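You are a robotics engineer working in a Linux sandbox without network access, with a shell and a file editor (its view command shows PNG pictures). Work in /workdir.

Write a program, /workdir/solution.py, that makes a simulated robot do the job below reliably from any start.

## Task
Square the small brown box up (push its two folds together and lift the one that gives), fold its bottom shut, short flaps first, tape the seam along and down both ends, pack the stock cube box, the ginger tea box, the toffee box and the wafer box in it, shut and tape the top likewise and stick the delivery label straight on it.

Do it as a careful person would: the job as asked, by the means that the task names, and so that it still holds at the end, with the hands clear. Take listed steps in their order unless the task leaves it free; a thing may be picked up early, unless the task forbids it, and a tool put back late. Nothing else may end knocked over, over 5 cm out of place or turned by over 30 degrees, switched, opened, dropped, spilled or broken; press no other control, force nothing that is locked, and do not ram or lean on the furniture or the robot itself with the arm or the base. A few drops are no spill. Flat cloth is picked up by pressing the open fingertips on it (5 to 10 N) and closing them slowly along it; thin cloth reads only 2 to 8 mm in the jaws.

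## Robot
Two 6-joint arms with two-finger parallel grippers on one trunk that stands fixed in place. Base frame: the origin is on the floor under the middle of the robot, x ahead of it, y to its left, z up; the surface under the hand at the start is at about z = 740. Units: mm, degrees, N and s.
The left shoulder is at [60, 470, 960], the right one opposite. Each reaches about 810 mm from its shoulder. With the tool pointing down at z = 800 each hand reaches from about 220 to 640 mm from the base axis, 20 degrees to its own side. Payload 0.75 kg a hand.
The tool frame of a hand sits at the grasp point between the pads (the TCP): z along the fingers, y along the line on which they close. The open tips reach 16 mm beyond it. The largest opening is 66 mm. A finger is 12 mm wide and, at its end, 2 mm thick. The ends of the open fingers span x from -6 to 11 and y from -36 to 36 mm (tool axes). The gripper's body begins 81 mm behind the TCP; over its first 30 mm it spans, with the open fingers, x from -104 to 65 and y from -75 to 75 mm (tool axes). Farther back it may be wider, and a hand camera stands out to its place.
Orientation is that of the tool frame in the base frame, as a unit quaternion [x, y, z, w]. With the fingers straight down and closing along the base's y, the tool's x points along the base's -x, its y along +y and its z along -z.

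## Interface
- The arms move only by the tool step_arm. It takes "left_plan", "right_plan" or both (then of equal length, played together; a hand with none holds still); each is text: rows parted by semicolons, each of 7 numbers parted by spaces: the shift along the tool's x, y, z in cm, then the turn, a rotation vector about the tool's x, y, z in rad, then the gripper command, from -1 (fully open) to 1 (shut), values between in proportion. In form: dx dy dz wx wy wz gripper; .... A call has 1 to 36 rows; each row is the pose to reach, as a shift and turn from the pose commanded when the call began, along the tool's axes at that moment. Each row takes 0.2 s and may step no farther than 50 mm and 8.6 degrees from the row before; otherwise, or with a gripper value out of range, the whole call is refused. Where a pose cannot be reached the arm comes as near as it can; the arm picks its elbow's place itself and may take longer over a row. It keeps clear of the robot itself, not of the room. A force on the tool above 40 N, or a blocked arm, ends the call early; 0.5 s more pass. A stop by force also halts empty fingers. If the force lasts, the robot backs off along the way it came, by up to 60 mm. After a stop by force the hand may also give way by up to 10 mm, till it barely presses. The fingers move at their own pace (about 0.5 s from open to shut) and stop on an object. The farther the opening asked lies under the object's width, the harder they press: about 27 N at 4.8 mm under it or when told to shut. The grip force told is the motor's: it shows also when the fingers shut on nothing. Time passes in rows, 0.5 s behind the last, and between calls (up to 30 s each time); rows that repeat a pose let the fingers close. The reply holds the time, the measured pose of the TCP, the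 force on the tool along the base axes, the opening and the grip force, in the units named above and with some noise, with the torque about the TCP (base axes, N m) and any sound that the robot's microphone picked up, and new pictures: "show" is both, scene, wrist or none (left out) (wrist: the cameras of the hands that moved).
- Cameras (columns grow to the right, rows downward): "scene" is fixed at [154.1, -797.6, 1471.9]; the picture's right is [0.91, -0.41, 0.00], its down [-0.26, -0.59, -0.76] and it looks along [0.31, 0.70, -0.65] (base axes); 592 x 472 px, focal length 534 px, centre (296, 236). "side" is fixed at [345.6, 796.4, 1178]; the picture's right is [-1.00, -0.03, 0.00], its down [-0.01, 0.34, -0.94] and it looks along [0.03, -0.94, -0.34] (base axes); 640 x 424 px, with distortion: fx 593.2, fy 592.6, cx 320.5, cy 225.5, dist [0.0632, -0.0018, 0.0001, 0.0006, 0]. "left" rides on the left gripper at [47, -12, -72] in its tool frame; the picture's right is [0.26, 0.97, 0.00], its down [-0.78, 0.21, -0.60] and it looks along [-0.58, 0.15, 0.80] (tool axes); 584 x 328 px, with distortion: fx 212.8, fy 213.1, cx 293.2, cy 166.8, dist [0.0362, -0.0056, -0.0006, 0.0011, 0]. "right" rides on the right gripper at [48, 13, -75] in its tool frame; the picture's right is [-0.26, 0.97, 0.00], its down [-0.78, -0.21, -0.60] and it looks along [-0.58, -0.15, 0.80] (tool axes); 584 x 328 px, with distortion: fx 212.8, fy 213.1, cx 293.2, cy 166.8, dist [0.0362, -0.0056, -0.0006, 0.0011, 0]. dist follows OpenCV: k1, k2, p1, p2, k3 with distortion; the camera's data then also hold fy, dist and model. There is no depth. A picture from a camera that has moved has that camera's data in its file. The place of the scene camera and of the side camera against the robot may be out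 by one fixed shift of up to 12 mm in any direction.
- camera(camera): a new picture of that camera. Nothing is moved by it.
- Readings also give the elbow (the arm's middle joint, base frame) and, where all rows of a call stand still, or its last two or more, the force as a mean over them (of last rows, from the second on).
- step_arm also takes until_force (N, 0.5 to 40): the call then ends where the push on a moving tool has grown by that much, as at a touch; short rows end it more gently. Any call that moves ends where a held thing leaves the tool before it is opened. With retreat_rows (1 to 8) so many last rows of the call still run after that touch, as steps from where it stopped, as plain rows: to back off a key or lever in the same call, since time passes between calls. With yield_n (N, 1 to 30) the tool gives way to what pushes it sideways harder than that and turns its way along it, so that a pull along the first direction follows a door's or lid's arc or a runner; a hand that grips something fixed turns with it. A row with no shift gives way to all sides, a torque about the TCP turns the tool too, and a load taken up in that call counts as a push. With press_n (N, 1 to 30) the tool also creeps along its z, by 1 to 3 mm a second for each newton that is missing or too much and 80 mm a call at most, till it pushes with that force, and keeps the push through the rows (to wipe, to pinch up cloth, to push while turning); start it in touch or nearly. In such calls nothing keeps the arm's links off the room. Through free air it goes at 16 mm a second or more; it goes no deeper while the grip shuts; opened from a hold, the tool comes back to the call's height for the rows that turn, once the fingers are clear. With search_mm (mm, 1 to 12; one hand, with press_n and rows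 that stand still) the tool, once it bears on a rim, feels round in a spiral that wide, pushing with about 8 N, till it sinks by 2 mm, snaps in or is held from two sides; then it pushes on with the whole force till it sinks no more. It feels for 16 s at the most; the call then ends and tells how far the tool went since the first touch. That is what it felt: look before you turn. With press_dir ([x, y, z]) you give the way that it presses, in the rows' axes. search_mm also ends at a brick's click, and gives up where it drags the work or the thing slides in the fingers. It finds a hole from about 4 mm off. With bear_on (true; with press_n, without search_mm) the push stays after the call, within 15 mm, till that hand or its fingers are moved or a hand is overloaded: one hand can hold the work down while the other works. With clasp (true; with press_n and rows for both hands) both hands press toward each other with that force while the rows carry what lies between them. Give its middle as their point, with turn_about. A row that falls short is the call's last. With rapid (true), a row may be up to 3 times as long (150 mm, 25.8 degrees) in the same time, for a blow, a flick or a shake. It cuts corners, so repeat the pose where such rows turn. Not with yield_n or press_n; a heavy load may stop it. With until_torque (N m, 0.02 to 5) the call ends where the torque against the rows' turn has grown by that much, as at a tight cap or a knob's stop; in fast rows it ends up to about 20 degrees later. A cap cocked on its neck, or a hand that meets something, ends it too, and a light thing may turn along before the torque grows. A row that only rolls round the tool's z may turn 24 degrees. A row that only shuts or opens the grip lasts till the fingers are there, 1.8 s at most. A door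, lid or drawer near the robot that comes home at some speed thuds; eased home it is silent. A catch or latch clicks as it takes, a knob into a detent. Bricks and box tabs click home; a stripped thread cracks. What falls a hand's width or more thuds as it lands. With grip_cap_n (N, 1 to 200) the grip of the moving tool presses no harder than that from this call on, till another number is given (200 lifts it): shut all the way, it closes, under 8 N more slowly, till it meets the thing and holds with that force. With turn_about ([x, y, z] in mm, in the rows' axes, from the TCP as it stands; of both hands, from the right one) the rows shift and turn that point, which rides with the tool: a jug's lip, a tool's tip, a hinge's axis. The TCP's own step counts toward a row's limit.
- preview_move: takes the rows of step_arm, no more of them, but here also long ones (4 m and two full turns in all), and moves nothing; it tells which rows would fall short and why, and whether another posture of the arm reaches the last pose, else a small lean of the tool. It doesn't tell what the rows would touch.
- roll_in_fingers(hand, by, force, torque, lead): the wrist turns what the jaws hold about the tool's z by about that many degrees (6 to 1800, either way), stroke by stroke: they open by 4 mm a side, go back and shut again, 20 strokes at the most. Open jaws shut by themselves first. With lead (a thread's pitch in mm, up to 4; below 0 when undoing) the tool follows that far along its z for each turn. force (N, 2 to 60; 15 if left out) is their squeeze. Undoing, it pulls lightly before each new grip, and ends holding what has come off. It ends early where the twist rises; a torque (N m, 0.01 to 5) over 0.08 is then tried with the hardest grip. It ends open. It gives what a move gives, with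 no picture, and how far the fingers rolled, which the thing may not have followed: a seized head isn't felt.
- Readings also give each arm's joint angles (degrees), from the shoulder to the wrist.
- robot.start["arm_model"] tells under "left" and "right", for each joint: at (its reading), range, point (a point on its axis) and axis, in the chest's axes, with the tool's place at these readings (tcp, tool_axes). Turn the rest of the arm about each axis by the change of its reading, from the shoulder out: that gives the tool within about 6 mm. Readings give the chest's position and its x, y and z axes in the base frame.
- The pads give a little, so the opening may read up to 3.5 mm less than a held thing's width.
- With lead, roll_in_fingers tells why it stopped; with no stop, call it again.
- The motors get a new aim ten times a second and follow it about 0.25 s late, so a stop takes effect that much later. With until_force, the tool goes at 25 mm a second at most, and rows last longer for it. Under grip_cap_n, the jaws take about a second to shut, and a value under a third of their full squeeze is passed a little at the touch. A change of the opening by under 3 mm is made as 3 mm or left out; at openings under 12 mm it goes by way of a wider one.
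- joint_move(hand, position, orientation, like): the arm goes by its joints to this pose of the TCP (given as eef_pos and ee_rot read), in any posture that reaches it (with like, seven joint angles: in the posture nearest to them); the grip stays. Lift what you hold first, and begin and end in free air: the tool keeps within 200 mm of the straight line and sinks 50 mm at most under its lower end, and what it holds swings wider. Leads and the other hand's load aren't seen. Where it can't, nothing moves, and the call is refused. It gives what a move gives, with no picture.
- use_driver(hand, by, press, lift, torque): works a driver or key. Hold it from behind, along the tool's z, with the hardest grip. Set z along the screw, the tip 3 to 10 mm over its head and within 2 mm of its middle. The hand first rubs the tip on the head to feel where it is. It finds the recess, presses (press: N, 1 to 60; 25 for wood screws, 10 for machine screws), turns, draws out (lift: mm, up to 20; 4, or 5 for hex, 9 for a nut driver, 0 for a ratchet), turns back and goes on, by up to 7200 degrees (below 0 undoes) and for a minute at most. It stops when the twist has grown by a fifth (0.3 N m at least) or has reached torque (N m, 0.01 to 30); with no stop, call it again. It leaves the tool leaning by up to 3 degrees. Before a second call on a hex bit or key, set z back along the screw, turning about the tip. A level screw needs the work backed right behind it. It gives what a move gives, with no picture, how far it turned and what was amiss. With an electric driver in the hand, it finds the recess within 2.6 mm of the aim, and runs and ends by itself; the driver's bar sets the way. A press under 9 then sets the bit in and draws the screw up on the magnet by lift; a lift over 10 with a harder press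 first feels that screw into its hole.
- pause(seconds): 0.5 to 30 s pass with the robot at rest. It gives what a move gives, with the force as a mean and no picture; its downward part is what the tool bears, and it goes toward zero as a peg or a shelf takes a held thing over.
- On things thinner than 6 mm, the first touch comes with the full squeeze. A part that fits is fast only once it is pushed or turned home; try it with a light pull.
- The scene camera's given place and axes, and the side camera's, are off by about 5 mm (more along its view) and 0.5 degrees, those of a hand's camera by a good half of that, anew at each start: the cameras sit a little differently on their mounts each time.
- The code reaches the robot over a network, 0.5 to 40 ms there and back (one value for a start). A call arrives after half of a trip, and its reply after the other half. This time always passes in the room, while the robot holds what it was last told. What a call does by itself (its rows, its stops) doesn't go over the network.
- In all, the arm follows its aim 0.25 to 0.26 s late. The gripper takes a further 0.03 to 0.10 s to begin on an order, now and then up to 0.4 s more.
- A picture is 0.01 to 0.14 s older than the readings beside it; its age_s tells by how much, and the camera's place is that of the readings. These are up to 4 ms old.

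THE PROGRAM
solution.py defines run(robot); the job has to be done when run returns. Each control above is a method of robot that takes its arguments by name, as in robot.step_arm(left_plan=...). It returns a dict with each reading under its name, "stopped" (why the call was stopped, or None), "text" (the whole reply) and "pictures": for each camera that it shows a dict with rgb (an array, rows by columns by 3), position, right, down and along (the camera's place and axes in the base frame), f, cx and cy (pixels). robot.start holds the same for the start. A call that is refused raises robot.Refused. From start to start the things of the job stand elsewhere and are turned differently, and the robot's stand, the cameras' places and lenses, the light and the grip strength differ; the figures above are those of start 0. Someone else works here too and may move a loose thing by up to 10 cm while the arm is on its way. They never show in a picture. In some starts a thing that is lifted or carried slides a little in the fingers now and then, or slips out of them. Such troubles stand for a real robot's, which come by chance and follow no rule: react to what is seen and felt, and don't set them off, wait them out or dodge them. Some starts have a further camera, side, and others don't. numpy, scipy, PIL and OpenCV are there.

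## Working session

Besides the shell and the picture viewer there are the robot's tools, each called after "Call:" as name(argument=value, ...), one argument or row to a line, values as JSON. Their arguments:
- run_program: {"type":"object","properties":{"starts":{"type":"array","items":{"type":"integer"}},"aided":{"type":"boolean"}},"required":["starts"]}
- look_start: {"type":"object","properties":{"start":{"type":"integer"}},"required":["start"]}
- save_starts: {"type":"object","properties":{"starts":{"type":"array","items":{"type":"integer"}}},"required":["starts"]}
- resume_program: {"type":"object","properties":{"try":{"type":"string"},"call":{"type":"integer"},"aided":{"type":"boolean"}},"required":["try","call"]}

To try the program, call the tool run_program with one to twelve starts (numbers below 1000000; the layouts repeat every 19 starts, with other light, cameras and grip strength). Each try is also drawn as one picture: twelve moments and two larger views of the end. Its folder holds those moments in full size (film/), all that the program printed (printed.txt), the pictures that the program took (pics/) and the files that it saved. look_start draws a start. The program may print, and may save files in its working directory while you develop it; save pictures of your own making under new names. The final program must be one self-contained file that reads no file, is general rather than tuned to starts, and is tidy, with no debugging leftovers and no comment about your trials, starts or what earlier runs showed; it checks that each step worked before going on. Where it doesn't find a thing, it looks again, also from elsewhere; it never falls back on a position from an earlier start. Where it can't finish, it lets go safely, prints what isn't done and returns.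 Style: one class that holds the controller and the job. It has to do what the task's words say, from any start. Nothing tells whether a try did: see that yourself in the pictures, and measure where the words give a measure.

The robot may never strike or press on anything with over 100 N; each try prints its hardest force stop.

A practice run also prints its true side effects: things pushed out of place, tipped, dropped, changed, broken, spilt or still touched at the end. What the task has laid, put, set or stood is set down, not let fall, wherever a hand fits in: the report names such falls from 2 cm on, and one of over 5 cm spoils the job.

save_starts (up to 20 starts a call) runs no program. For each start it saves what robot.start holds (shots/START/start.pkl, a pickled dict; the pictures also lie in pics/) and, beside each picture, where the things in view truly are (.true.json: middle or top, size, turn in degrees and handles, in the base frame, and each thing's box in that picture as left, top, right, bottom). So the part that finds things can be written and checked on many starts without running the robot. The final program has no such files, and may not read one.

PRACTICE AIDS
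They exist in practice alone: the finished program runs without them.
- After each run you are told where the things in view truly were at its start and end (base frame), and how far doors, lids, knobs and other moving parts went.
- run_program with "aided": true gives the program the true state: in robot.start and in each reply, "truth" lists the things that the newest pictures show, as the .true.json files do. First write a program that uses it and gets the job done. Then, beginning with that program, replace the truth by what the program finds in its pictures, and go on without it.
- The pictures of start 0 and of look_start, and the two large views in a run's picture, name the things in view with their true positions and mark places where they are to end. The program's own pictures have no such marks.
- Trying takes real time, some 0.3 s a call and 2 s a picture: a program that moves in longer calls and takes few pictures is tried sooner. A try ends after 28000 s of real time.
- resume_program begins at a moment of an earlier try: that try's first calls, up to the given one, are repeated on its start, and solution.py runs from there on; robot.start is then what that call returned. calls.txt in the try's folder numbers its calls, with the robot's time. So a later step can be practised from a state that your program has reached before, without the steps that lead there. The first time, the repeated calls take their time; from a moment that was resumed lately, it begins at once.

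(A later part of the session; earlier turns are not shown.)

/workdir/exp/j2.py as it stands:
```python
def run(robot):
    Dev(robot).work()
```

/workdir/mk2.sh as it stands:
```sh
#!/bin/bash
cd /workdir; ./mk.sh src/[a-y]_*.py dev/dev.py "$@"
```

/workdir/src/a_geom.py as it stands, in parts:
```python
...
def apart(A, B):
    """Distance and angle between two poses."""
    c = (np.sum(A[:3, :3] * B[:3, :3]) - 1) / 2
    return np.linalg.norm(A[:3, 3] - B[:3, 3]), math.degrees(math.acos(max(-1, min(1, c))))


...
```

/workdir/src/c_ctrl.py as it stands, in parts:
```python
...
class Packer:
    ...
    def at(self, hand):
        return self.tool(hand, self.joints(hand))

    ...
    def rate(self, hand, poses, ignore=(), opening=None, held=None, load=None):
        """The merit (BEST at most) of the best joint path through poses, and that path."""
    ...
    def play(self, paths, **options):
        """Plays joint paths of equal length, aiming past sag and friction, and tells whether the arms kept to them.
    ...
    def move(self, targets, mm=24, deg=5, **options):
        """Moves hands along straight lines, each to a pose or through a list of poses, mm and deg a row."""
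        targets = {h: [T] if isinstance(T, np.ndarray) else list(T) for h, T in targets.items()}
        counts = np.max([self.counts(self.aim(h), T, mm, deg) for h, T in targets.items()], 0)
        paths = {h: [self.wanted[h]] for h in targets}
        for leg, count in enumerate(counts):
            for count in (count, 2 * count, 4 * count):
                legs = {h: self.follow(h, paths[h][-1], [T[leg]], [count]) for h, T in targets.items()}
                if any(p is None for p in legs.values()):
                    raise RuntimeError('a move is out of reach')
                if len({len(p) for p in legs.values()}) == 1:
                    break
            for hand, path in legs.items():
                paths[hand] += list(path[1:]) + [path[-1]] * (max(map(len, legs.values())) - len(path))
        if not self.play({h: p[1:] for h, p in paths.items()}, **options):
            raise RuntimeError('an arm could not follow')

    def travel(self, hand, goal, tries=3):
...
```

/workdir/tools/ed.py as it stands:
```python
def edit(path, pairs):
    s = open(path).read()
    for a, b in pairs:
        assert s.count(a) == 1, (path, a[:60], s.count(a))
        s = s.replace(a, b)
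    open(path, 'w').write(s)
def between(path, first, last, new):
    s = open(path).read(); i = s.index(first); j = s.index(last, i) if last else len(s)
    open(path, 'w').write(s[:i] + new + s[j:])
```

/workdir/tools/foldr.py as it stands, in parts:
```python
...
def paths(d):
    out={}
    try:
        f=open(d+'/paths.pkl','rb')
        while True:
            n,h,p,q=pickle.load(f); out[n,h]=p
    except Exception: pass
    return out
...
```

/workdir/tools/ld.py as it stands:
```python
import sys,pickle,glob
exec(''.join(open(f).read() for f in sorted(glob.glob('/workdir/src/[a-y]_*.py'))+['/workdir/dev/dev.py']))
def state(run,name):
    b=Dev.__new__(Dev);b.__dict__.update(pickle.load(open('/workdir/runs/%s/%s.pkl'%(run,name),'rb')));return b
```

```bash
cd /workdir && sed -n 1,400p src/g_job.py
```

```text
    # -------------------------------------------------------------- making the box

    def box(self):
        return box_pose(self.stance, self.known[self.stance])

    def squaring(self, x, ignore=()):
        """Both hands' ways for squaring a flat carton that lies at x, and their merit."""
        ignore = (*ignore, 'box', 'table')
        stops = [(heel / 3 + abs(slant - 30) / 2, heel, slant, side)
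                 for heel in (0, 10) for slant in (30, 24, 36, 16) for side in (1, -1)]
        stop, left = self.choose('left', partial(squaring_stop, x), stops, ignore, 0)
        lifts = [(abs(y) / 10, (5.5, 4, 7)[self.setbacks % 3], y, side) for y in (0, -35, 35) for side in (1, -1)]
        lift, right = self.choose('right', partial(squaring_lift, x), lifts, ignore, OPEN)
        return {'left': stop, 'right': lift}, min(left, right)

    def standing(self, x, ignore=()):
        """The right hand's way for standing up a tube that lies at x, and its merit."""
        options = [(abs(along) / 5 + abs(abs(slant) - 20) / 8, along, slant, side)
                   for along in (0, -25, 25) for slant in (-30, -15, 0, 15, 22, 30, 37) for side in (1, -1)]
        script = partial(standing_up, x, box_pose('inverted', self.bench - CREEP))
        return self.choose('right', script, options, (*ignore, 'box'), 50)

    def turning(self, x, filling, ignore=()):
        """Both hands' ways for turning the box over from x to where it is filled, and their merit."""
        def script(hand, turn, rolls):
            return turning_over(hand, box_pose('inverted', x), box_pose('upright', filling), turn, rolls[hand])
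        options = [(abs(left - 100) / 8 + right / 3, turn, dict(left=left, right=right))
                   for turn in (1, -1) for left in (100, 75, 125, 150) for right in (0, 12)]
        return self.choose_both(script, options, (0, OPEN), ignore)

    def sliding(self, stance, x, place, ignore=()):
        """Both hands' ways for sliding the box from x to another place, and their merit."""
        def script(hand, along, pitches):
            return clasping(hand, stance, x, place, along, pitches[hand])
        options = [(abs(along) / 10 + (left + right - 18) / 4, along, dict(left=left, right=right))
                   for along in (0, -30, -60) for left in (9, 28) for right in (9, 28, 42)]
        return self.choose_both(script, options, (OPEN, OPEN), ignore)

    def closing(self, B, ignore=()):
        """The left hand's way for holding the long flaps down, and its merit."""
        options = [((turn - 38) / 1.5, side, turn) for side in (1, -1) for turn in (38, 46, 54)]
        return self.choose('left', partial(holding_long, B), options, ('box', *ignore), OPEN)

    def folding_right(self, stance, x, flap, skew=0, ignore=()):
        script = partial(folding, box_pose(stance, x), hinge(flap, 0, skew), flap in (NEAR, FAR))
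        slants = (0, -8, -16, -24, -32) if flap == RIGHT else (0, 8, -8)
        options = [(abs(slant) / 2, side, slant) for side in (1, -1) for slant in slants]
        return self.choose('right', script, options, ('box', *ignore), 0)

    def folding_left(self, stance, x, skew=0, ignore=()):
        script = partial(folding_level, box_pose(stance, x), hinge(LEFT, 0, skew))
        options = [(0, -10, 0), (5, -12, 7), (10, -20, 14), (15, -30, 20), (20, -45, 26)]
        return self.choose('left', script, options, ('box', *ignore), OPEN)

    def course(self, stance, x, grip, ignore=()):
        """The tool's way when it tapes a box that stands at x, and its merit."""
        way = [taping(box_pose(stance, x), *step) @ grip
               for steps in taping_steps(stance, grip).values() for step in steps]
        return way, self.rate('right', way, ('box', 'tape gun', *ignore), 22, *gun_load(grip))[0]

    def sealing(self, stance, x, ignore=()):
        """The merits of the ways that tape a box at x, and that hold and fold its long flaps."""
        yield self.course(stance, x, gun_grip(11), ignore)[1]
        yield self.closing(box_pose(stance, x), ignore)[1] - 3
        yield self.folding_right(stance, x, RIGHT, 0, ignore)[1]
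        yield self.folding_left(stance, x, 0, ignore)[1]

    def choose_places(self):
        """Chooses where the box is shut and where it is filled."""
        def for_filling(x):
            yield min(2 * gap(footprint(x), fixed), (x[0] - self.table[0]) / 2 - 25)
            yield self.turning(x, x, GOODS)[1] + 14

        def for_shutting(x):
            yield 2 * min(gap(footprint(x), fixed), gap(footprint(x - CREEP), fixed))
            yield (x[0] - self.table[0]) / 2 - 27
            yield from (merit + 11 for stance in ('upright', 'inverted') for merit in self.sealing(stance, x, GOODS))
            yield self.sliding('upright', self.filling, x, GOODS)[1] + 12
            yield self.sliding('inverted', x, self.filling, GOODS)[1] + 12
        fixed = self.obstacles(('box', 'stand', 'shoulders', *GOODS))
        shifts = [(np.linalg.norm(shift) / 8, FILLING + shift)
                  for shift in itertools.product((0, -15, 15, 30), range(0, 91, 15), (0, 6, -6))]
        (self.filling,), _ = self.best(shifts, lambda x: least(for_filling(x)))
        shifts = [(np.linalg.norm(np.multiply(shift, [1, .7, 2])) / 10, BENCH + shift)
                  for shift in itertools.product((0, 10, -10, 20, 30), (0, -20, -40, -60, 20), (0, -3, -6, 3))]
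        (self.bench,), _ = self.best(shifts, lambda x: least(for_shutting(x)))

    def choose_drag(self):
        """Where to press on the flat carton and how to draw it so that it can be squared and stood up.

        If no single pull does that, it is drawn toward the place that suits best.
        """
        def clearances(x, pull):
            yield 3 * (apply(lying(x), [[-140, -127, 0], [180, -127, 0]])[:, 0].min() - STAND - 8 * pull.any())
            if pull.any():
                yield 3 * (gap(flat_solids(x)[0], fixed) - min(room, 20)) + 30
                yield 3 * (x[0] - min(flat[0], self.table[0] + 105)) + 30

        def merits(along, pull):
            x = dragged(flat, along, pull)
            yield from clearances(x, pull)
            yield self.standing(squared(x), GOODS)[1] + 6
            yield self.squaring(x, GOODS)[1] + (2 if pull.any() else 8)

        def nearness(along, pull):
            x = dragged(flat, along, pull)
            return min(0, *clearances(x, pull)) - np.linalg.norm((x - SQUARING) * [1, 1, 5]) / 4
        fixed, flat = self.obstacles(('box', 'stand', 'shoulders', *GOODS)), self.known['flat']
        room = gap(flat_solids(flat)[0], fixed)
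        drags = [(4 + far / 20, along, rot(UP, toward) @ EX * far)
                 for along in (-130, 0, 130) for far in (40, 70, 100) for toward in range(0, 360, 45)]
        drag, merit = self.best([(0, 0, 0 * EX)] + drags, lambda *o: least(merits(*o)))
        return drag if merit > -12 else self.best(drags, nearness)[0]

    def make_room(self, place):
        """Moves the goods that are hard to grip, or in the way of box or left hand if it is squared at this place.

        After a setback it makes do with less room.
        """
        def free(name, x, margin):
            (solid,), margin = goods_solids(name, x), margin - 5 * self.setbacks
            return gap(solid, areas) > margin and all((block_distance(c, solid) - r).min() > margin for c, r in lanes)

        def cleared(name):
            return any(self.shift_goods(name, [x for x in self.free_spots(name) if free(name, x, margin)])
                       for margin in (22, 12))
        areas = [footprint(self.bench - CREEP, 10), footprint(self.filling, 45), footprint(self.filling + 120 * EX, 45)]
        areas += flat_solids(place) if np.abs(place - self.known['flat']).max() > 1 else []
        plans = [self.squaring(place), self.sliding('upright', self.filling, self.bench, GOODS),
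                 *[self.turning(x, self.filling, GOODS) for x in (self.bench, self.filling)]]
        paths = [self.rate('left', ways['left'], ('box', 'table', *GOODS), 0)[1] for ways, _ in plans]
        lanes = [self.balls('left', path, 0) for path in paths if path is not None]
        for name in sorted(GOODS, key=lambda name: -self.known[name][1]):
            self.draw_goods(name, partial(free, name, margin=18))
            if not (free(name, self.known[name], 9) or cleared(name)):
                if not (self.shift_goods(name, self.free_spots(name)) and cleared(name)):
                    raise RuntimeError('there is no free spot for the %s' % name)

    def lay_out(self):
        """Clears the work place, and draws the flat carton to where both hands get at it."""
        self.choose_places()
        for _ in range(6):
            flat = self.see('right', 'flat')
            along, pull = self.choose_drag()
            self.make_room(dragged(flat, along, pull))
            if not pull.any():
                return
            self.drag('box', apply(lying(flat), [along, 0, 14]), pull, (0, 60, -60), 11)

    def square(self):
        """Pushes the flat carton's two folds together, lifts the right one as it gives, and bends the tube square."""
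        self.lay_out()
        ways, _ = self.squaring(self.see('right', 'flat'))
        (stop, lift), inward = ways.values(), -lying(self.known['flat'])[:3, 0]
        self.together(ways, (0, OPEN), ('box', 'table'))
        if not self.unmoved('right', 'flat'):
            raise RuntimeError('the box has been moved')
        self.both(ways, 1, 1, 8)
        for harder in range(0, 21, 3):
            self.move({'right': shifted(lift[2], harder * inward)}, mm=3)
            if np.dot(self.reading['right_contact_force'], inward + UP / 3) < -13:
                break
        self.move({'right': [shifted(T, harder * share * inward) for T, share in zip(lift[3:7], (1, 1, .7, .3))]}, mm=4)
        self.move({'right': lift[7:9]}, mm=8)
        self.move({'left': stop[2:5], 'right': lift[8:11]}, mm=6)
        self.move({'right': lift[11]}, mm=5)
        if self.pressing('right', -UP) < 2:
            raise RuntimeError('the fold has not risen')
        self.move({'left': stop[5:]}, mm=15)
        self.move({'right': lift[12:]}, mm=8)
        self.note('tube', squared(self.known['flat']))
        tube, views = self.see('right', 'tube'), [self.picture('right')]
        flat = self.search(views, flat_model, [self.known['flat']], [20, 20, 10])
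        if abs(tube[3]) > 30 or self.cover(views, flat_model(flat)) > self.cover(views, THINGS['tube']['model'](tube)):
            self.note('flat', flat)
            raise RuntimeError('the box has sprung back')

    def stand_up(self):
        """Stands the tube on its top flaps, so that its bottom is up."""
        way, _ = self.standing(self.known['tube'])
        self.opening['right'] = OPEN
        self.park('left')
        self.reach('right', way, ('box',))
        self.move({'right': way[1]}, mm=12)
        if not 1 < self.jaws('right', 0) < 12:
            self.jaws('right', OPEN)
            raise RuntimeError('the fingers missed the flap')
        self.move({'right': way[2:6]}, mm=12, deg=4)
        self.jaws('right', 50)
        self.move({'right': way[6]})
        self.note('inverted', np.r_[self.bench - CREEP, .7 * self.known['tube'][3], np.zeros(4)])
        self.see('right', 'inverted')

    def turn_over(self):
        """Turns the box over between both hands. Squeezing any harder, the left arm could not lift it."""
        if self.turning(self.see('right', 'inverted'), self.filling)[1] < 3:
            self.slide(self.filling)
        ways, _ = self.turning(self.known['inverted'], self.filling)
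        self.together(ways, (0, OPEN))
        self.both(ways, 1, 1, 12)
        self.settle(*SIDE)
        for slack in (3, 1.5, 0):
            self.move({hand: back(way[2], slack) for hand, way in ways.items()}, mm=4)
            if np.linalg.norm(self.reading['left_contact_force']) > 20:
                break
        ways = {hand: [*way[:3], back(way[3], slack), *way[4:]] for hand, way in ways.items()}
        for first, last, mm in ((3, 16, 12), (17, 17, 5), (18, 19, 8)):
            self.both(ways, first, last, mm)
        self.note('inverted', np.r_[self.filling, self.known['inverted'][3:]])
        if self.taped(0, looks=1):
            raise RuntimeError('the box has not turned over')
        self.note('upright', np.r_[self.filling, np.zeros(5)])

    def clasp(self, place):
        """Slides the box to a place between both hands, and tells whether they could get at it."""
        ways, merit = self.sliding(self.stance, self.known[self.stance], place)
        if merit > WORST:
            self.together(ways, (OPEN, OPEN))
            self.both(ways, 1, 1, 12)
            self.settle(*SIDE)
            self.both(ways, 2, 2, 4)
            self.both(ways, 3, 6, 7)
            self.note(self.stance, np.r_[place, self.known[self.stance][3:]])
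        return merit > WORST

    def push(self, aside, turn):
        """Pushes the box to the left with the right hand, and tells whether that could get at it."""
        x = self.known[self.stance]
        place = np.r_[apply(lying(x), aside * EY)[:2], x[2] + turn, x[3:]]
        script = partial(clasping, 'right', self.stance, x, place, 0)
        way, merit = self.choose('right', script, [(0, 9), (5, 28), (8, 42)], ('box',), OPEN)
        if merit > WORST:
            self.opening['right'] = OPEN
            self.reach('right', way, ('box',))
            self.move({'right': way[1:]}, mm=7)
            self.note(self.stance, place)
        return merit > WORST

    def tow(self, far):
        """Draws the box along its seam with the right hand, and tells whether that could get at it."""
        x = self.known[self.stance]
        script = partial(towing, self.box(), hinge(RIGHT, x[4 + RIGHT], x[3]), far)
        options = [(abs(slant) / 4, slant, side) for slant in (0, 15, -15) for side in (1, -1)]
        way, merit = self.choose('right', script, options, ('box',), 50)
        if merit > WORST:
            self.opening['right'] = 50
            self.reach('right', way, ('box',))
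            self.move({'right': way[1]}, mm=12)
            self.jaws('right', 0)
            self.move({'right': way[2]}, mm=6)
            self.jaws('right', 50)
            self.move({'right': way[3]})
            self.note(self.stance, np.r_[apply(lying(x), far * EX)[:2], x[2:]])
        return merit > WORST

    def slide(self, place, within=18):
        """Brings the standing box to a place between both hands, which have to turn farther than it does.

        They hardly take it along its seam: that way it is towed, as long as a long flap stands.
        If it stands too far right for the left hand, the right one pushes it over.
        """
        slack = 0
        for _ in range(5):
            x = self.known[self.stance]
            ahead, aside = (place - x[:3])[:2] @ lying(x)[:2, :2] * [x[4 + RIGHT] < 20, 1]
            across = max(abs(aside), 2.5 * abs(x[2] - place[2]))
            if max(abs(ahead), across) < within:
                return
            aim = place + [0, 0, slack * np.clip((place[2] - x[2]) / 3, -1, 1)]
            if abs(ahead) > across and self.tow(ahead):
                self.see('right', self.stance)
            elif self.clasp(aim):
                slack = min(abs(aim[2] - self.see('right', self.stance)[2]), 14)
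            elif aside > within and self.push(aside, np.clip(place[2] - x[2], -aside / 5, aside / 5)):
                self.see('right', self.stance)
            else:
                return

    def bend_long_flaps(self, script, rest):
        """Bends both long flaps so that they rest at some angle. Only the left one shows in the box's outline."""
        options = [(0, 0), (8, -25), (16, -50)]
        ways, _ = self.choose_both(lambda hand, along: script(hand, self.box(), along), options, (OPEN, OPEN))
        self.together(ways, (OPEN, OPEN))
        self.both(ways, 1, 99, 7)
        before = self.known['upright'][4 + LEFT]
        self.note_flaps({LEFT: rest, RIGHT: rest})
        self.see('right', 'upright', otherwise={LEFT: before})

    # -------------------------------------------------------------- packing

    def next_goods(self):
        """The first of the goods still to be packed that lies, or can be laid, where the right hand can take it."""
        for name in GOODS:
            if name not in self.packed.values():
                if self.handy(name, self.known[name]) > GOOD or \
                        self.shift_goods(name, [x for x in self.free_spots(name) if self.handy(name, x) > GOOD]):
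                    return name
        raise RuntimeError('the right hand cannot get at the goods')

    def pack(self, count):
        """Packs one more of the goods, unless there are so many in the box."""
        def way_in(column, row, tilt, turn):
            end = packing(self.box(), half, column, row, tilt) @ pose(R=rot(UP, turn)) @ grip
            return [shifted(end, self.box()[:3, :3] @ [-x * column, -y * row, z])
                    for x, y, z in ((10, 25, 200), (2, 2, 35), (0, 0, 2))]
        if len(self.packed) >= count:
            return
        self.see('right', 'upright')
        for farther in (5, 11):
            angle = self.known['upright'][4 + LEFT]
            if angle > -6:
                self.bend_long_flaps(partial(spreading, start=np.clip(angle, 0, 5) + farther), -25)
        name = self.next_goods()
        grip = self.lift_goods('right', name, PACKING_GRIPS)
        half = goods_solids(name, self.known[name])[0][1]
        options = [(abs(tilt - 15) / 2 - row + 40 * (column * (GOODS[name][1][2] - 35) < 0), column, row, tilt, turn)
                   for column, row in itertools.product((1, -1), repeat=2) if (column, row) not in self.packed
                   for tilt in (12, 15, 18, 21) for turn in (0, 180)]
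        opening = min(2 * half[1] + 9, OPEN)
        (column, row, *rest), _ = self.best(options, lambda *o: self.rate('right', way_in(*o), ('table',), opening)[0])
        self.put('right', way_in(column, row, *rest), opening, 'upright')
        self.note(name, [*self.at('right')[:2, 3], *self.known[name][2:]])
        if not len(self.in_box(name)):
            self.dropped[name] = 'right'
            raise RuntimeError('the %s is not in the box' % name)
        self.packed[column, row] = name
        del self.solids[name]

    def in_box(self, name):
        """The points in the box at which the right camera sees one of the goods."""
        grid, view = np.mgrid[-95:96:10, -55:56:10, -12:-11].reshape(3, -1).T, self.picture('right')
        allow_for_shade(view, GOODS[name][0], self.cast['right'])
        found = grid[self.shows(view, apply(self.box(), grid), GOODS[name][0])]
        return found if len(found) > 6 else found[:0]

    def find_fallen(self):
        """Looks for whatever has slipped out of a hand: goods in the box and on the table, then the gun."""
        for name in set(self.dropped) & set(GOODS):
            inside = []
            if self.stance == 'upright':
                above = self.viewpoints('right', self.box()[:3, 3], (250, 330), (0, 12), ('box', name), below=0)
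                self.go_to_any('right', above)
                inside = self.in_box(name)
            if len(inside):
                free = [place for place in itertools.product((1, -1), repeat=2) if place not in self.packed]
                self.packed[max(free, key=inside.mean(0)[:2].dot)] = name
                del self.solids[name]
            else:
                self.see(self.dropped[name], name)
            del self.dropped[name]
        if self.dropped:
            self.find_gun()

    # -------------------------------------------------------------- shutting and taping

    def fold(self, flap):
        """Folds an upper flap with the right hand, which stays on it, and gives that hand's way."""
        x = self.known[self.stance]
        way, _ = self.folding_right(self.stance, x, flap, 0 if flap == RIGHT else x[3])
        self.opening['right'] = 0
        self.reach('right', way, ('box',))
        self.move({'right': way[1]}, mm=15)
        self.move({'right': way[2:]}, mm=7)
        return way

    def note_flaps(self, angles):
        self.note(self.stance, with_flaps(self.known[self.stance], angles))

    def fold_short_flaps(self):
        """Folds each short flap past level. If it pushes the box away instead, it is folded again after the other."""
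        lowest = self.known[self.stance][[4 + LEFT, 4 + RIGHT]].min()
        if lowest < -12:
            self.bend_long_flaps(partial(raising, start=lowest), 5)
        for flap in (NEAR, FAR, NEAR, FAR):
            if self.known[self.stance][4 + flap] < 52:
                self.slide(self.bench - CREEP * (self.known[self.stance][3] > 7), 24)
                before, way = self.box(), self.fold(flap)
                self.move({'right': [way[-3], shifted(way[-3], 100 * UP)]})
                self.note_flaps({flap: 68})
                self.see('right', self.stance, otherwise={flap: 10})
                if apart(before, self.box())[0] > 26:
                    self.note_flaps({flap: 20})
        if self.known[self.stance][[4 + NEAR, 4 + FAR]].min() < 45:
            raise RuntimeError('the short flaps do not stay folded')

    def line_up(self, within):
        """Slides the box to where it is shut, the more exactly the worse the arms get at it where it stands."""
        merit = least(self.sealing(self.stance, self.known[self.stance])) - 10 * self.setbacks
        self.slide(self.bench, within if merit > 3 else 15 if merit > -10 else 9)

    def fold_in(self):
        """Folds the short upper flaps, and the left one over them so that it keeps them down."""
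        self.fold_short_flaps()
        self.line_up(22)
        x = self.known[self.stance]
        fold, hold = self.folding_left(self.stance, x, x[3])[0], holding_short(self.box())
        self.together({'left': fold, 'right': hold}, (OPEN, OPEN))
        self.move({'right': hold[1]})
        self.move({'right': hold[2:]}, mm=6, deg=3)
```

```bash
cd /workdir && python3 - <<'E'
exec(open('tools/ed.py').read())
edit('src/c_ctrl.py',[("""        if not self.play({h: p[1:] for h, p in paths.items()}, **options):
            raise RuntimeError('an arm could not follow')
""","""        followed = self.play({h: p[1:] for h, p in paths.items()}, **options)
        if not followed and any(apart(self.at(h), T[-1])[0] > 22 for h, T in targets.items()):
            raise RuntimeError('an arm could not follow')
""")])
E
sleep 200; cat /tmp/dry4.txt | cut -c1-200
```

```text
0 t1115 n368 p74 cpu28 | bench [355 -130 -34]; drag 130 [-28 28]->[466 -245 -54]; tof->[463 40]; slide-turn_over
1 t1061 n337 p69 cpu21 | bench [355 -130 -34]; slide-turn_over
2 t1197 n397 p79 cpu27 | bench [355 -130 -34]; drag -130 [0 100]->[368 -175 -107]; gin->[265 80]; l sto[-12 9 1]; sto->[400 160]; r waf[490 -17 -96 0 12 28 -1]; l waf[-24 17 -1]; waf->[490 240]; slide
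3 t1095 n352 p71 cpu26 | bench [355 -130 -34]; fill [355 -220 0]; slide-turn_over; l sto[12 -9 -1]
4 t1106 n354 p71 cpu35 | bench [345 -130 -37]; fill [370 -205 0]; slide-turn_over
5 t1122 n365 p73 cpu31 | bench [355 -130 -34]; fill [355 -220 0]; sto->[490 240]; slide-turn_over
6 t1170 n384 p76 cpu26 | bench [355 -130 -37]; drag 130 [100 0]->[374 -252 -92]; sto->[445 160]; tof->[490 280]; slide-turn_over
7 t1113 n363 p73 cpu22 | bench [355 -130 -34]; sto->[355 120]; slide-turn_over
8 t1150 n382 p77 cpu21 | bench [355 -130 -34]; l tof[0 9 1]; tof->[490 280]; sto->[400 120]; slide-turn_over; slide-peel
9 t1079 n347 p71 cpu19 | bench [355 -130 -34]; sto->[288 80]; put:1490 r m-81(e9 c-17); slide-turn_over; put:1490 r m-95(e9 c-19)
10 t1053 n333 p69 cpu20 | bench [355 -130 -34]; fill [370 -220 0]; slide-turn_over
11 t1123 n369 p75 cpu42 | bench [355 -130 -34]; fill [355 -175 -6]; drag 130 [49 -49]->[391 -209 -91]; gin->[490 320]; r tap[376 -496 3 0 0 0 180]; r tap[11 76 0 0]; slide-turn_over
12 t1055 n336 p69 cpu19 | bench [355 -130 -34]; fill [370 -220 0]; sto->[265 80]; slide-turn_over
13 t1122 n366 p74 cpu24 | bench [355 -130 -34]; drag -130 [-71 71]->[347 -242 -95]; tof->[490 0]; sto->[400 120]; slide-turn_over
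14 t1094 n354 p71 cpu41 | bench [345 -130 -31]; fill [355 -220 -6]; slide-turn_over; l tof[24 9 -1]
15 t1125 n368 p74 cpu22 | bench [355 -130 -34]; fill [370 -220 0]; drag -130 [70 0]->[338 -267 -85]; sto->[265 80]; tof->[490 120]; slide-turn_over
```

```bash
cd /workdir && sleep 45; tail -3 /tmp/dry4.txt | cut -c1-200; cat tools/dry4.py
```

```text
16 t1157 n378 p76 cpu55 | bench [385 -170 -34]; fill [400 -235 6]; waf->[383 200]; r sto[533 33 -9 0 -24 23 -1]; put:1490 r m-95(e3 c-18); take_gun:2160 r m-15(e16 c28); slide-turn_over; put:1490 r m3
17 t1119 n368 p74 cpu21 | bench [355 -130 -34]; drag -130 [-71 71]->[373 -147 -111]; tof->[310 240]; sto->[490 280]; slide-turn_over
18 t1038 n333 p69 cpu16 | bench [355 -130 -34]; sto->[328 80]; slide-turn_over
# dry4.py starts...: the whole job, kinematic only
import sys,os
os.environ['OMP_NUM_THREADS']=os.environ['OPENBLAS_NUM_THREADS']='1'
exec(open('/workdir/tools/ld.py').read())
LAY=pickle.load(open('/workdir/tools/layouts.pkl','rb'))
class Dry(Packer):
    def __init__(s,st):
        class R:
            class Refused(Exception):pass
            start=pickle.load(open('/workdir/shots/%d/start.pkl'%st,'rb'))
        Packer.__init__(s,R);s.st=st;s.out=[];s.n=0;s.pics=0
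    def call(s,control,**a):
        r=dict(s.reading);r['text']='clock';r['stopped']=None;n=0;s.n+=1;s.heard='rip snap'
        for h in SIDE:
            r[h+'_joint angles']=np.insert(np.degrees(s.wanted[h]),2,0)
            if h+'_plan' in a:
                f=sys._getframe(4);r[h+'_width']=s.opening[h] or (f.f_locals['width'] if f.f_code.co_name=='take' else r[h+'_width'] if h in s.holding else 2.4)
                A=np.array([[0]*7]+[[float(v) for v in x.split()] for x in a[h+'_plan'].split(';')]);n=len(A)
                Rr=Rotation.from_rotvec(A[:,3:6]);d=np.linalg.norm(np.diff(A[:,:3],axis=0),axis=1).max()*10;t=np.degrees((Rr[:-1].inv()*Rr[1:]).magnitude()).max()
                if d>50 or t>8.6: s.out.append('STEP %s %.0f %.1f %s'%(h,d,t,f.f_code.co_name))
        r['clock']+=.2*n+.3;s.reading=r;return r
    def play(s,paths,**o):
        for h,p in paths.items():
            if not len(p):continue
            if len(paths)==1:
                g=s.arm_gap(h,np.array(p)).min()
                if g<float(os.environ.get('G',-9)):s.out.append('ARMS %s %.0f'%(s.caller(),g))
            ig=('box','table','arm',sys._getframe(2).f_locals.get('name'),sys._getframe(3).f_locals.get('name'));c=s.clearance(h,np.array(p),ig,max(s.opening[h],s.reading[h+'_width']*(h in s.holding))).min()
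            if c<0 and not s.caller().startswith('peel'):s.out.append('HIT %s %s %.0f'%(s.caller(),min((n for n in s.solids if n not in ig),key=lambda n:s.clearance(h,np.array(p),[m for m in s.solids if m!=n]+['table','arm']).min())[:6],c))
        return Packer.play(s,paths,**o)
    def caller(s):
        f=sys._getframe(2)
        while f.f_code.co_name in('move','together','both','reach','travel','jaws','settle'):f=f.f_back
        return '%s:%d'%(f.f_code.co_name,f.f_lineno)
    def survey(s):
        for n,x in LAY[s.st].items(): s.note(n,np.r_[x,0] if n=='tape gun' else x)
        s.table={9:(250,490),0:(245,435),16:(300,335),18:(245,400),2:(215,395),6:(222,390),13:(210,340),15:(210,400)}.get(s.st,(210,440))
    def picture(s,h):
        s.pics+=1;return dict(hand=h,joints=s.joints(h))
    def spot(s,v,name,*a,**k):return [s.known[name]]
    def fit(s,views,name,*a):return s.known[name],True
    def taped(s,end,looks=3):
        try:Packer.taped(s,end)
        except KeyError:return sys._getframe(1).f_code.co_name!='turn_over'
    def sliding(s,*a):
        if len(a)==3 and sys._getframe(3).f_code.co_name!='fold_short_flaps':s.out.append('slide-'+sys._getframe(3).f_code.co_name)
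        return Packer.sliding(s,*a)
    def log(s,*a):pass
    def in_box(s,n):return np.ones((9,3))
    def search(s,v,m,g,st):return g[0]
    def cover(s,*a):return 0
    def unmoved(s,*a):s.pics+=1;return True
    def see_gun(s,**k):s.pics+=1
    def reach(s,hand,poses,ignore=(),*a):
        m,p=s.rate(hand,poses,ignore,*a)
        if m<float(os.environ.get('M',5)):s.out.append('%s %s m%.0f'%(s.caller(),hand[0],m)+('(e%.0f c%.0f)'%(s.ease(p),s.clearance(hand,p,(*ignore,'arm'),*a).min()) if p is not None else ''))
        Packer.reach(s,hand,poses,ignore,*a)
    def shift_goods(s,name,*a):
        ok=Packer.shift_goods(s,name,*a);sys._getframe(1).f_code.co_name!='next_goods' and s.out.append('%s->%s'%(name[:3],ok and fmt(s.known[name][:2])));return ok
    def take(s,h,name,*a):
        o=Packer.take(s,h,name,*a)
        if np.ndim(o[0]) or (o[:2]!=[15,76] if name=='tape gun' else o[1] or abs(o[0])>24):s.out.append('%s %s%s'%(h[0],name[:3],fmt(np.hstack(o))))
        return o
    def choose_places(s):
        p=Packer.choose_places(s)
        if np.abs(s.bench-BENCH).max():s.out.append('bench '+fmt(s.bench))
        if np.abs(s.filling-FILLING).max():s.out.append('fill '+fmt(s.filling))
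    def choose_drag(s):
        a,p=Packer.choose_drag(s)
        if p.any():s.after=dragged(s.known['flat'],a,p);s.out.append('drag %d %s->%s'%(a,fmt(p[:2]),fmt(s.after)))
        return a,p
    def see(s,h,name,*a,**k):
        if name=='flat' and hasattr(s,'after'):s.note('flat',s.after)
        return Packer.see(s,h,name,*a,**k)
    def pressing(s,*a):return 40 if sys._getframe(1).f_code.co_name=='shut' else 22
    def bear(s,h,f):s.move({h:shifted(s.aim(h),-10*UP)});return 10
    def travel(s,h,g):
        t=s.reading['clock'];c=time.process_time();Packer.travel(s,h,g)
        if s.load[h][:3].any() and os.environ.get('T'):s.out.append('gun %.0fs cpu%.1f'%(s.reading['clock']-t,time.process_time()-c))
if os.path.exists('/workdir/tools/dry_more.py'):exec(open('/workdir/tools/dry_more.py').read())
def one(st):
    b=Dry(st);t0=time.process_time()
    for k,(what,step) in enumerate(b.steps()):
        for b.setbacks in range(5):
            try: step();break
            except RuntimeError as e:
                b.out.append('retry%d %s: %s %s'%(b.setbacks,what,e,['%s:%d'%(f.name,f.lineno) for f in traceback.extract_tb(sys.exc_info()[2])][1:4]));b.recover()
        else:
            b.out.append('ERR');break
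    if list(b.packed.values())!=list(GOODS):b.out.append('order '+''.join(n[0] for n in b.packed.values()))
    return '%d t%d n%d p%d cpu%d | '%(st,b.reading['clock'],b.n,b.pics,time.process_time()-t0)+'; '.join(dict.fromkeys(b.out))
if __name__=='__main__':
    import multiprocessing as mp
    with mp.Pool(os.cpu_count()) as P:
        for r in P.imap(one,[int(a) for a in sys.argv[1:]] or range(19)):print(r,flush=True)
```

```bash
cd /workdir && python3 - <<'E'
exec(open('tools/ed.py').read())
edit('tools/dry4.py',[("m,p=s.rate(hand,poses,ignore,*a)","m,p=s.rate(hand,poses,ignore)"),("(*ignore,'arm'),*a).min()","(*ignore,'arm')).min()")])
E
./mk2.sh exp/j2.py
```

```text
(no output)
```

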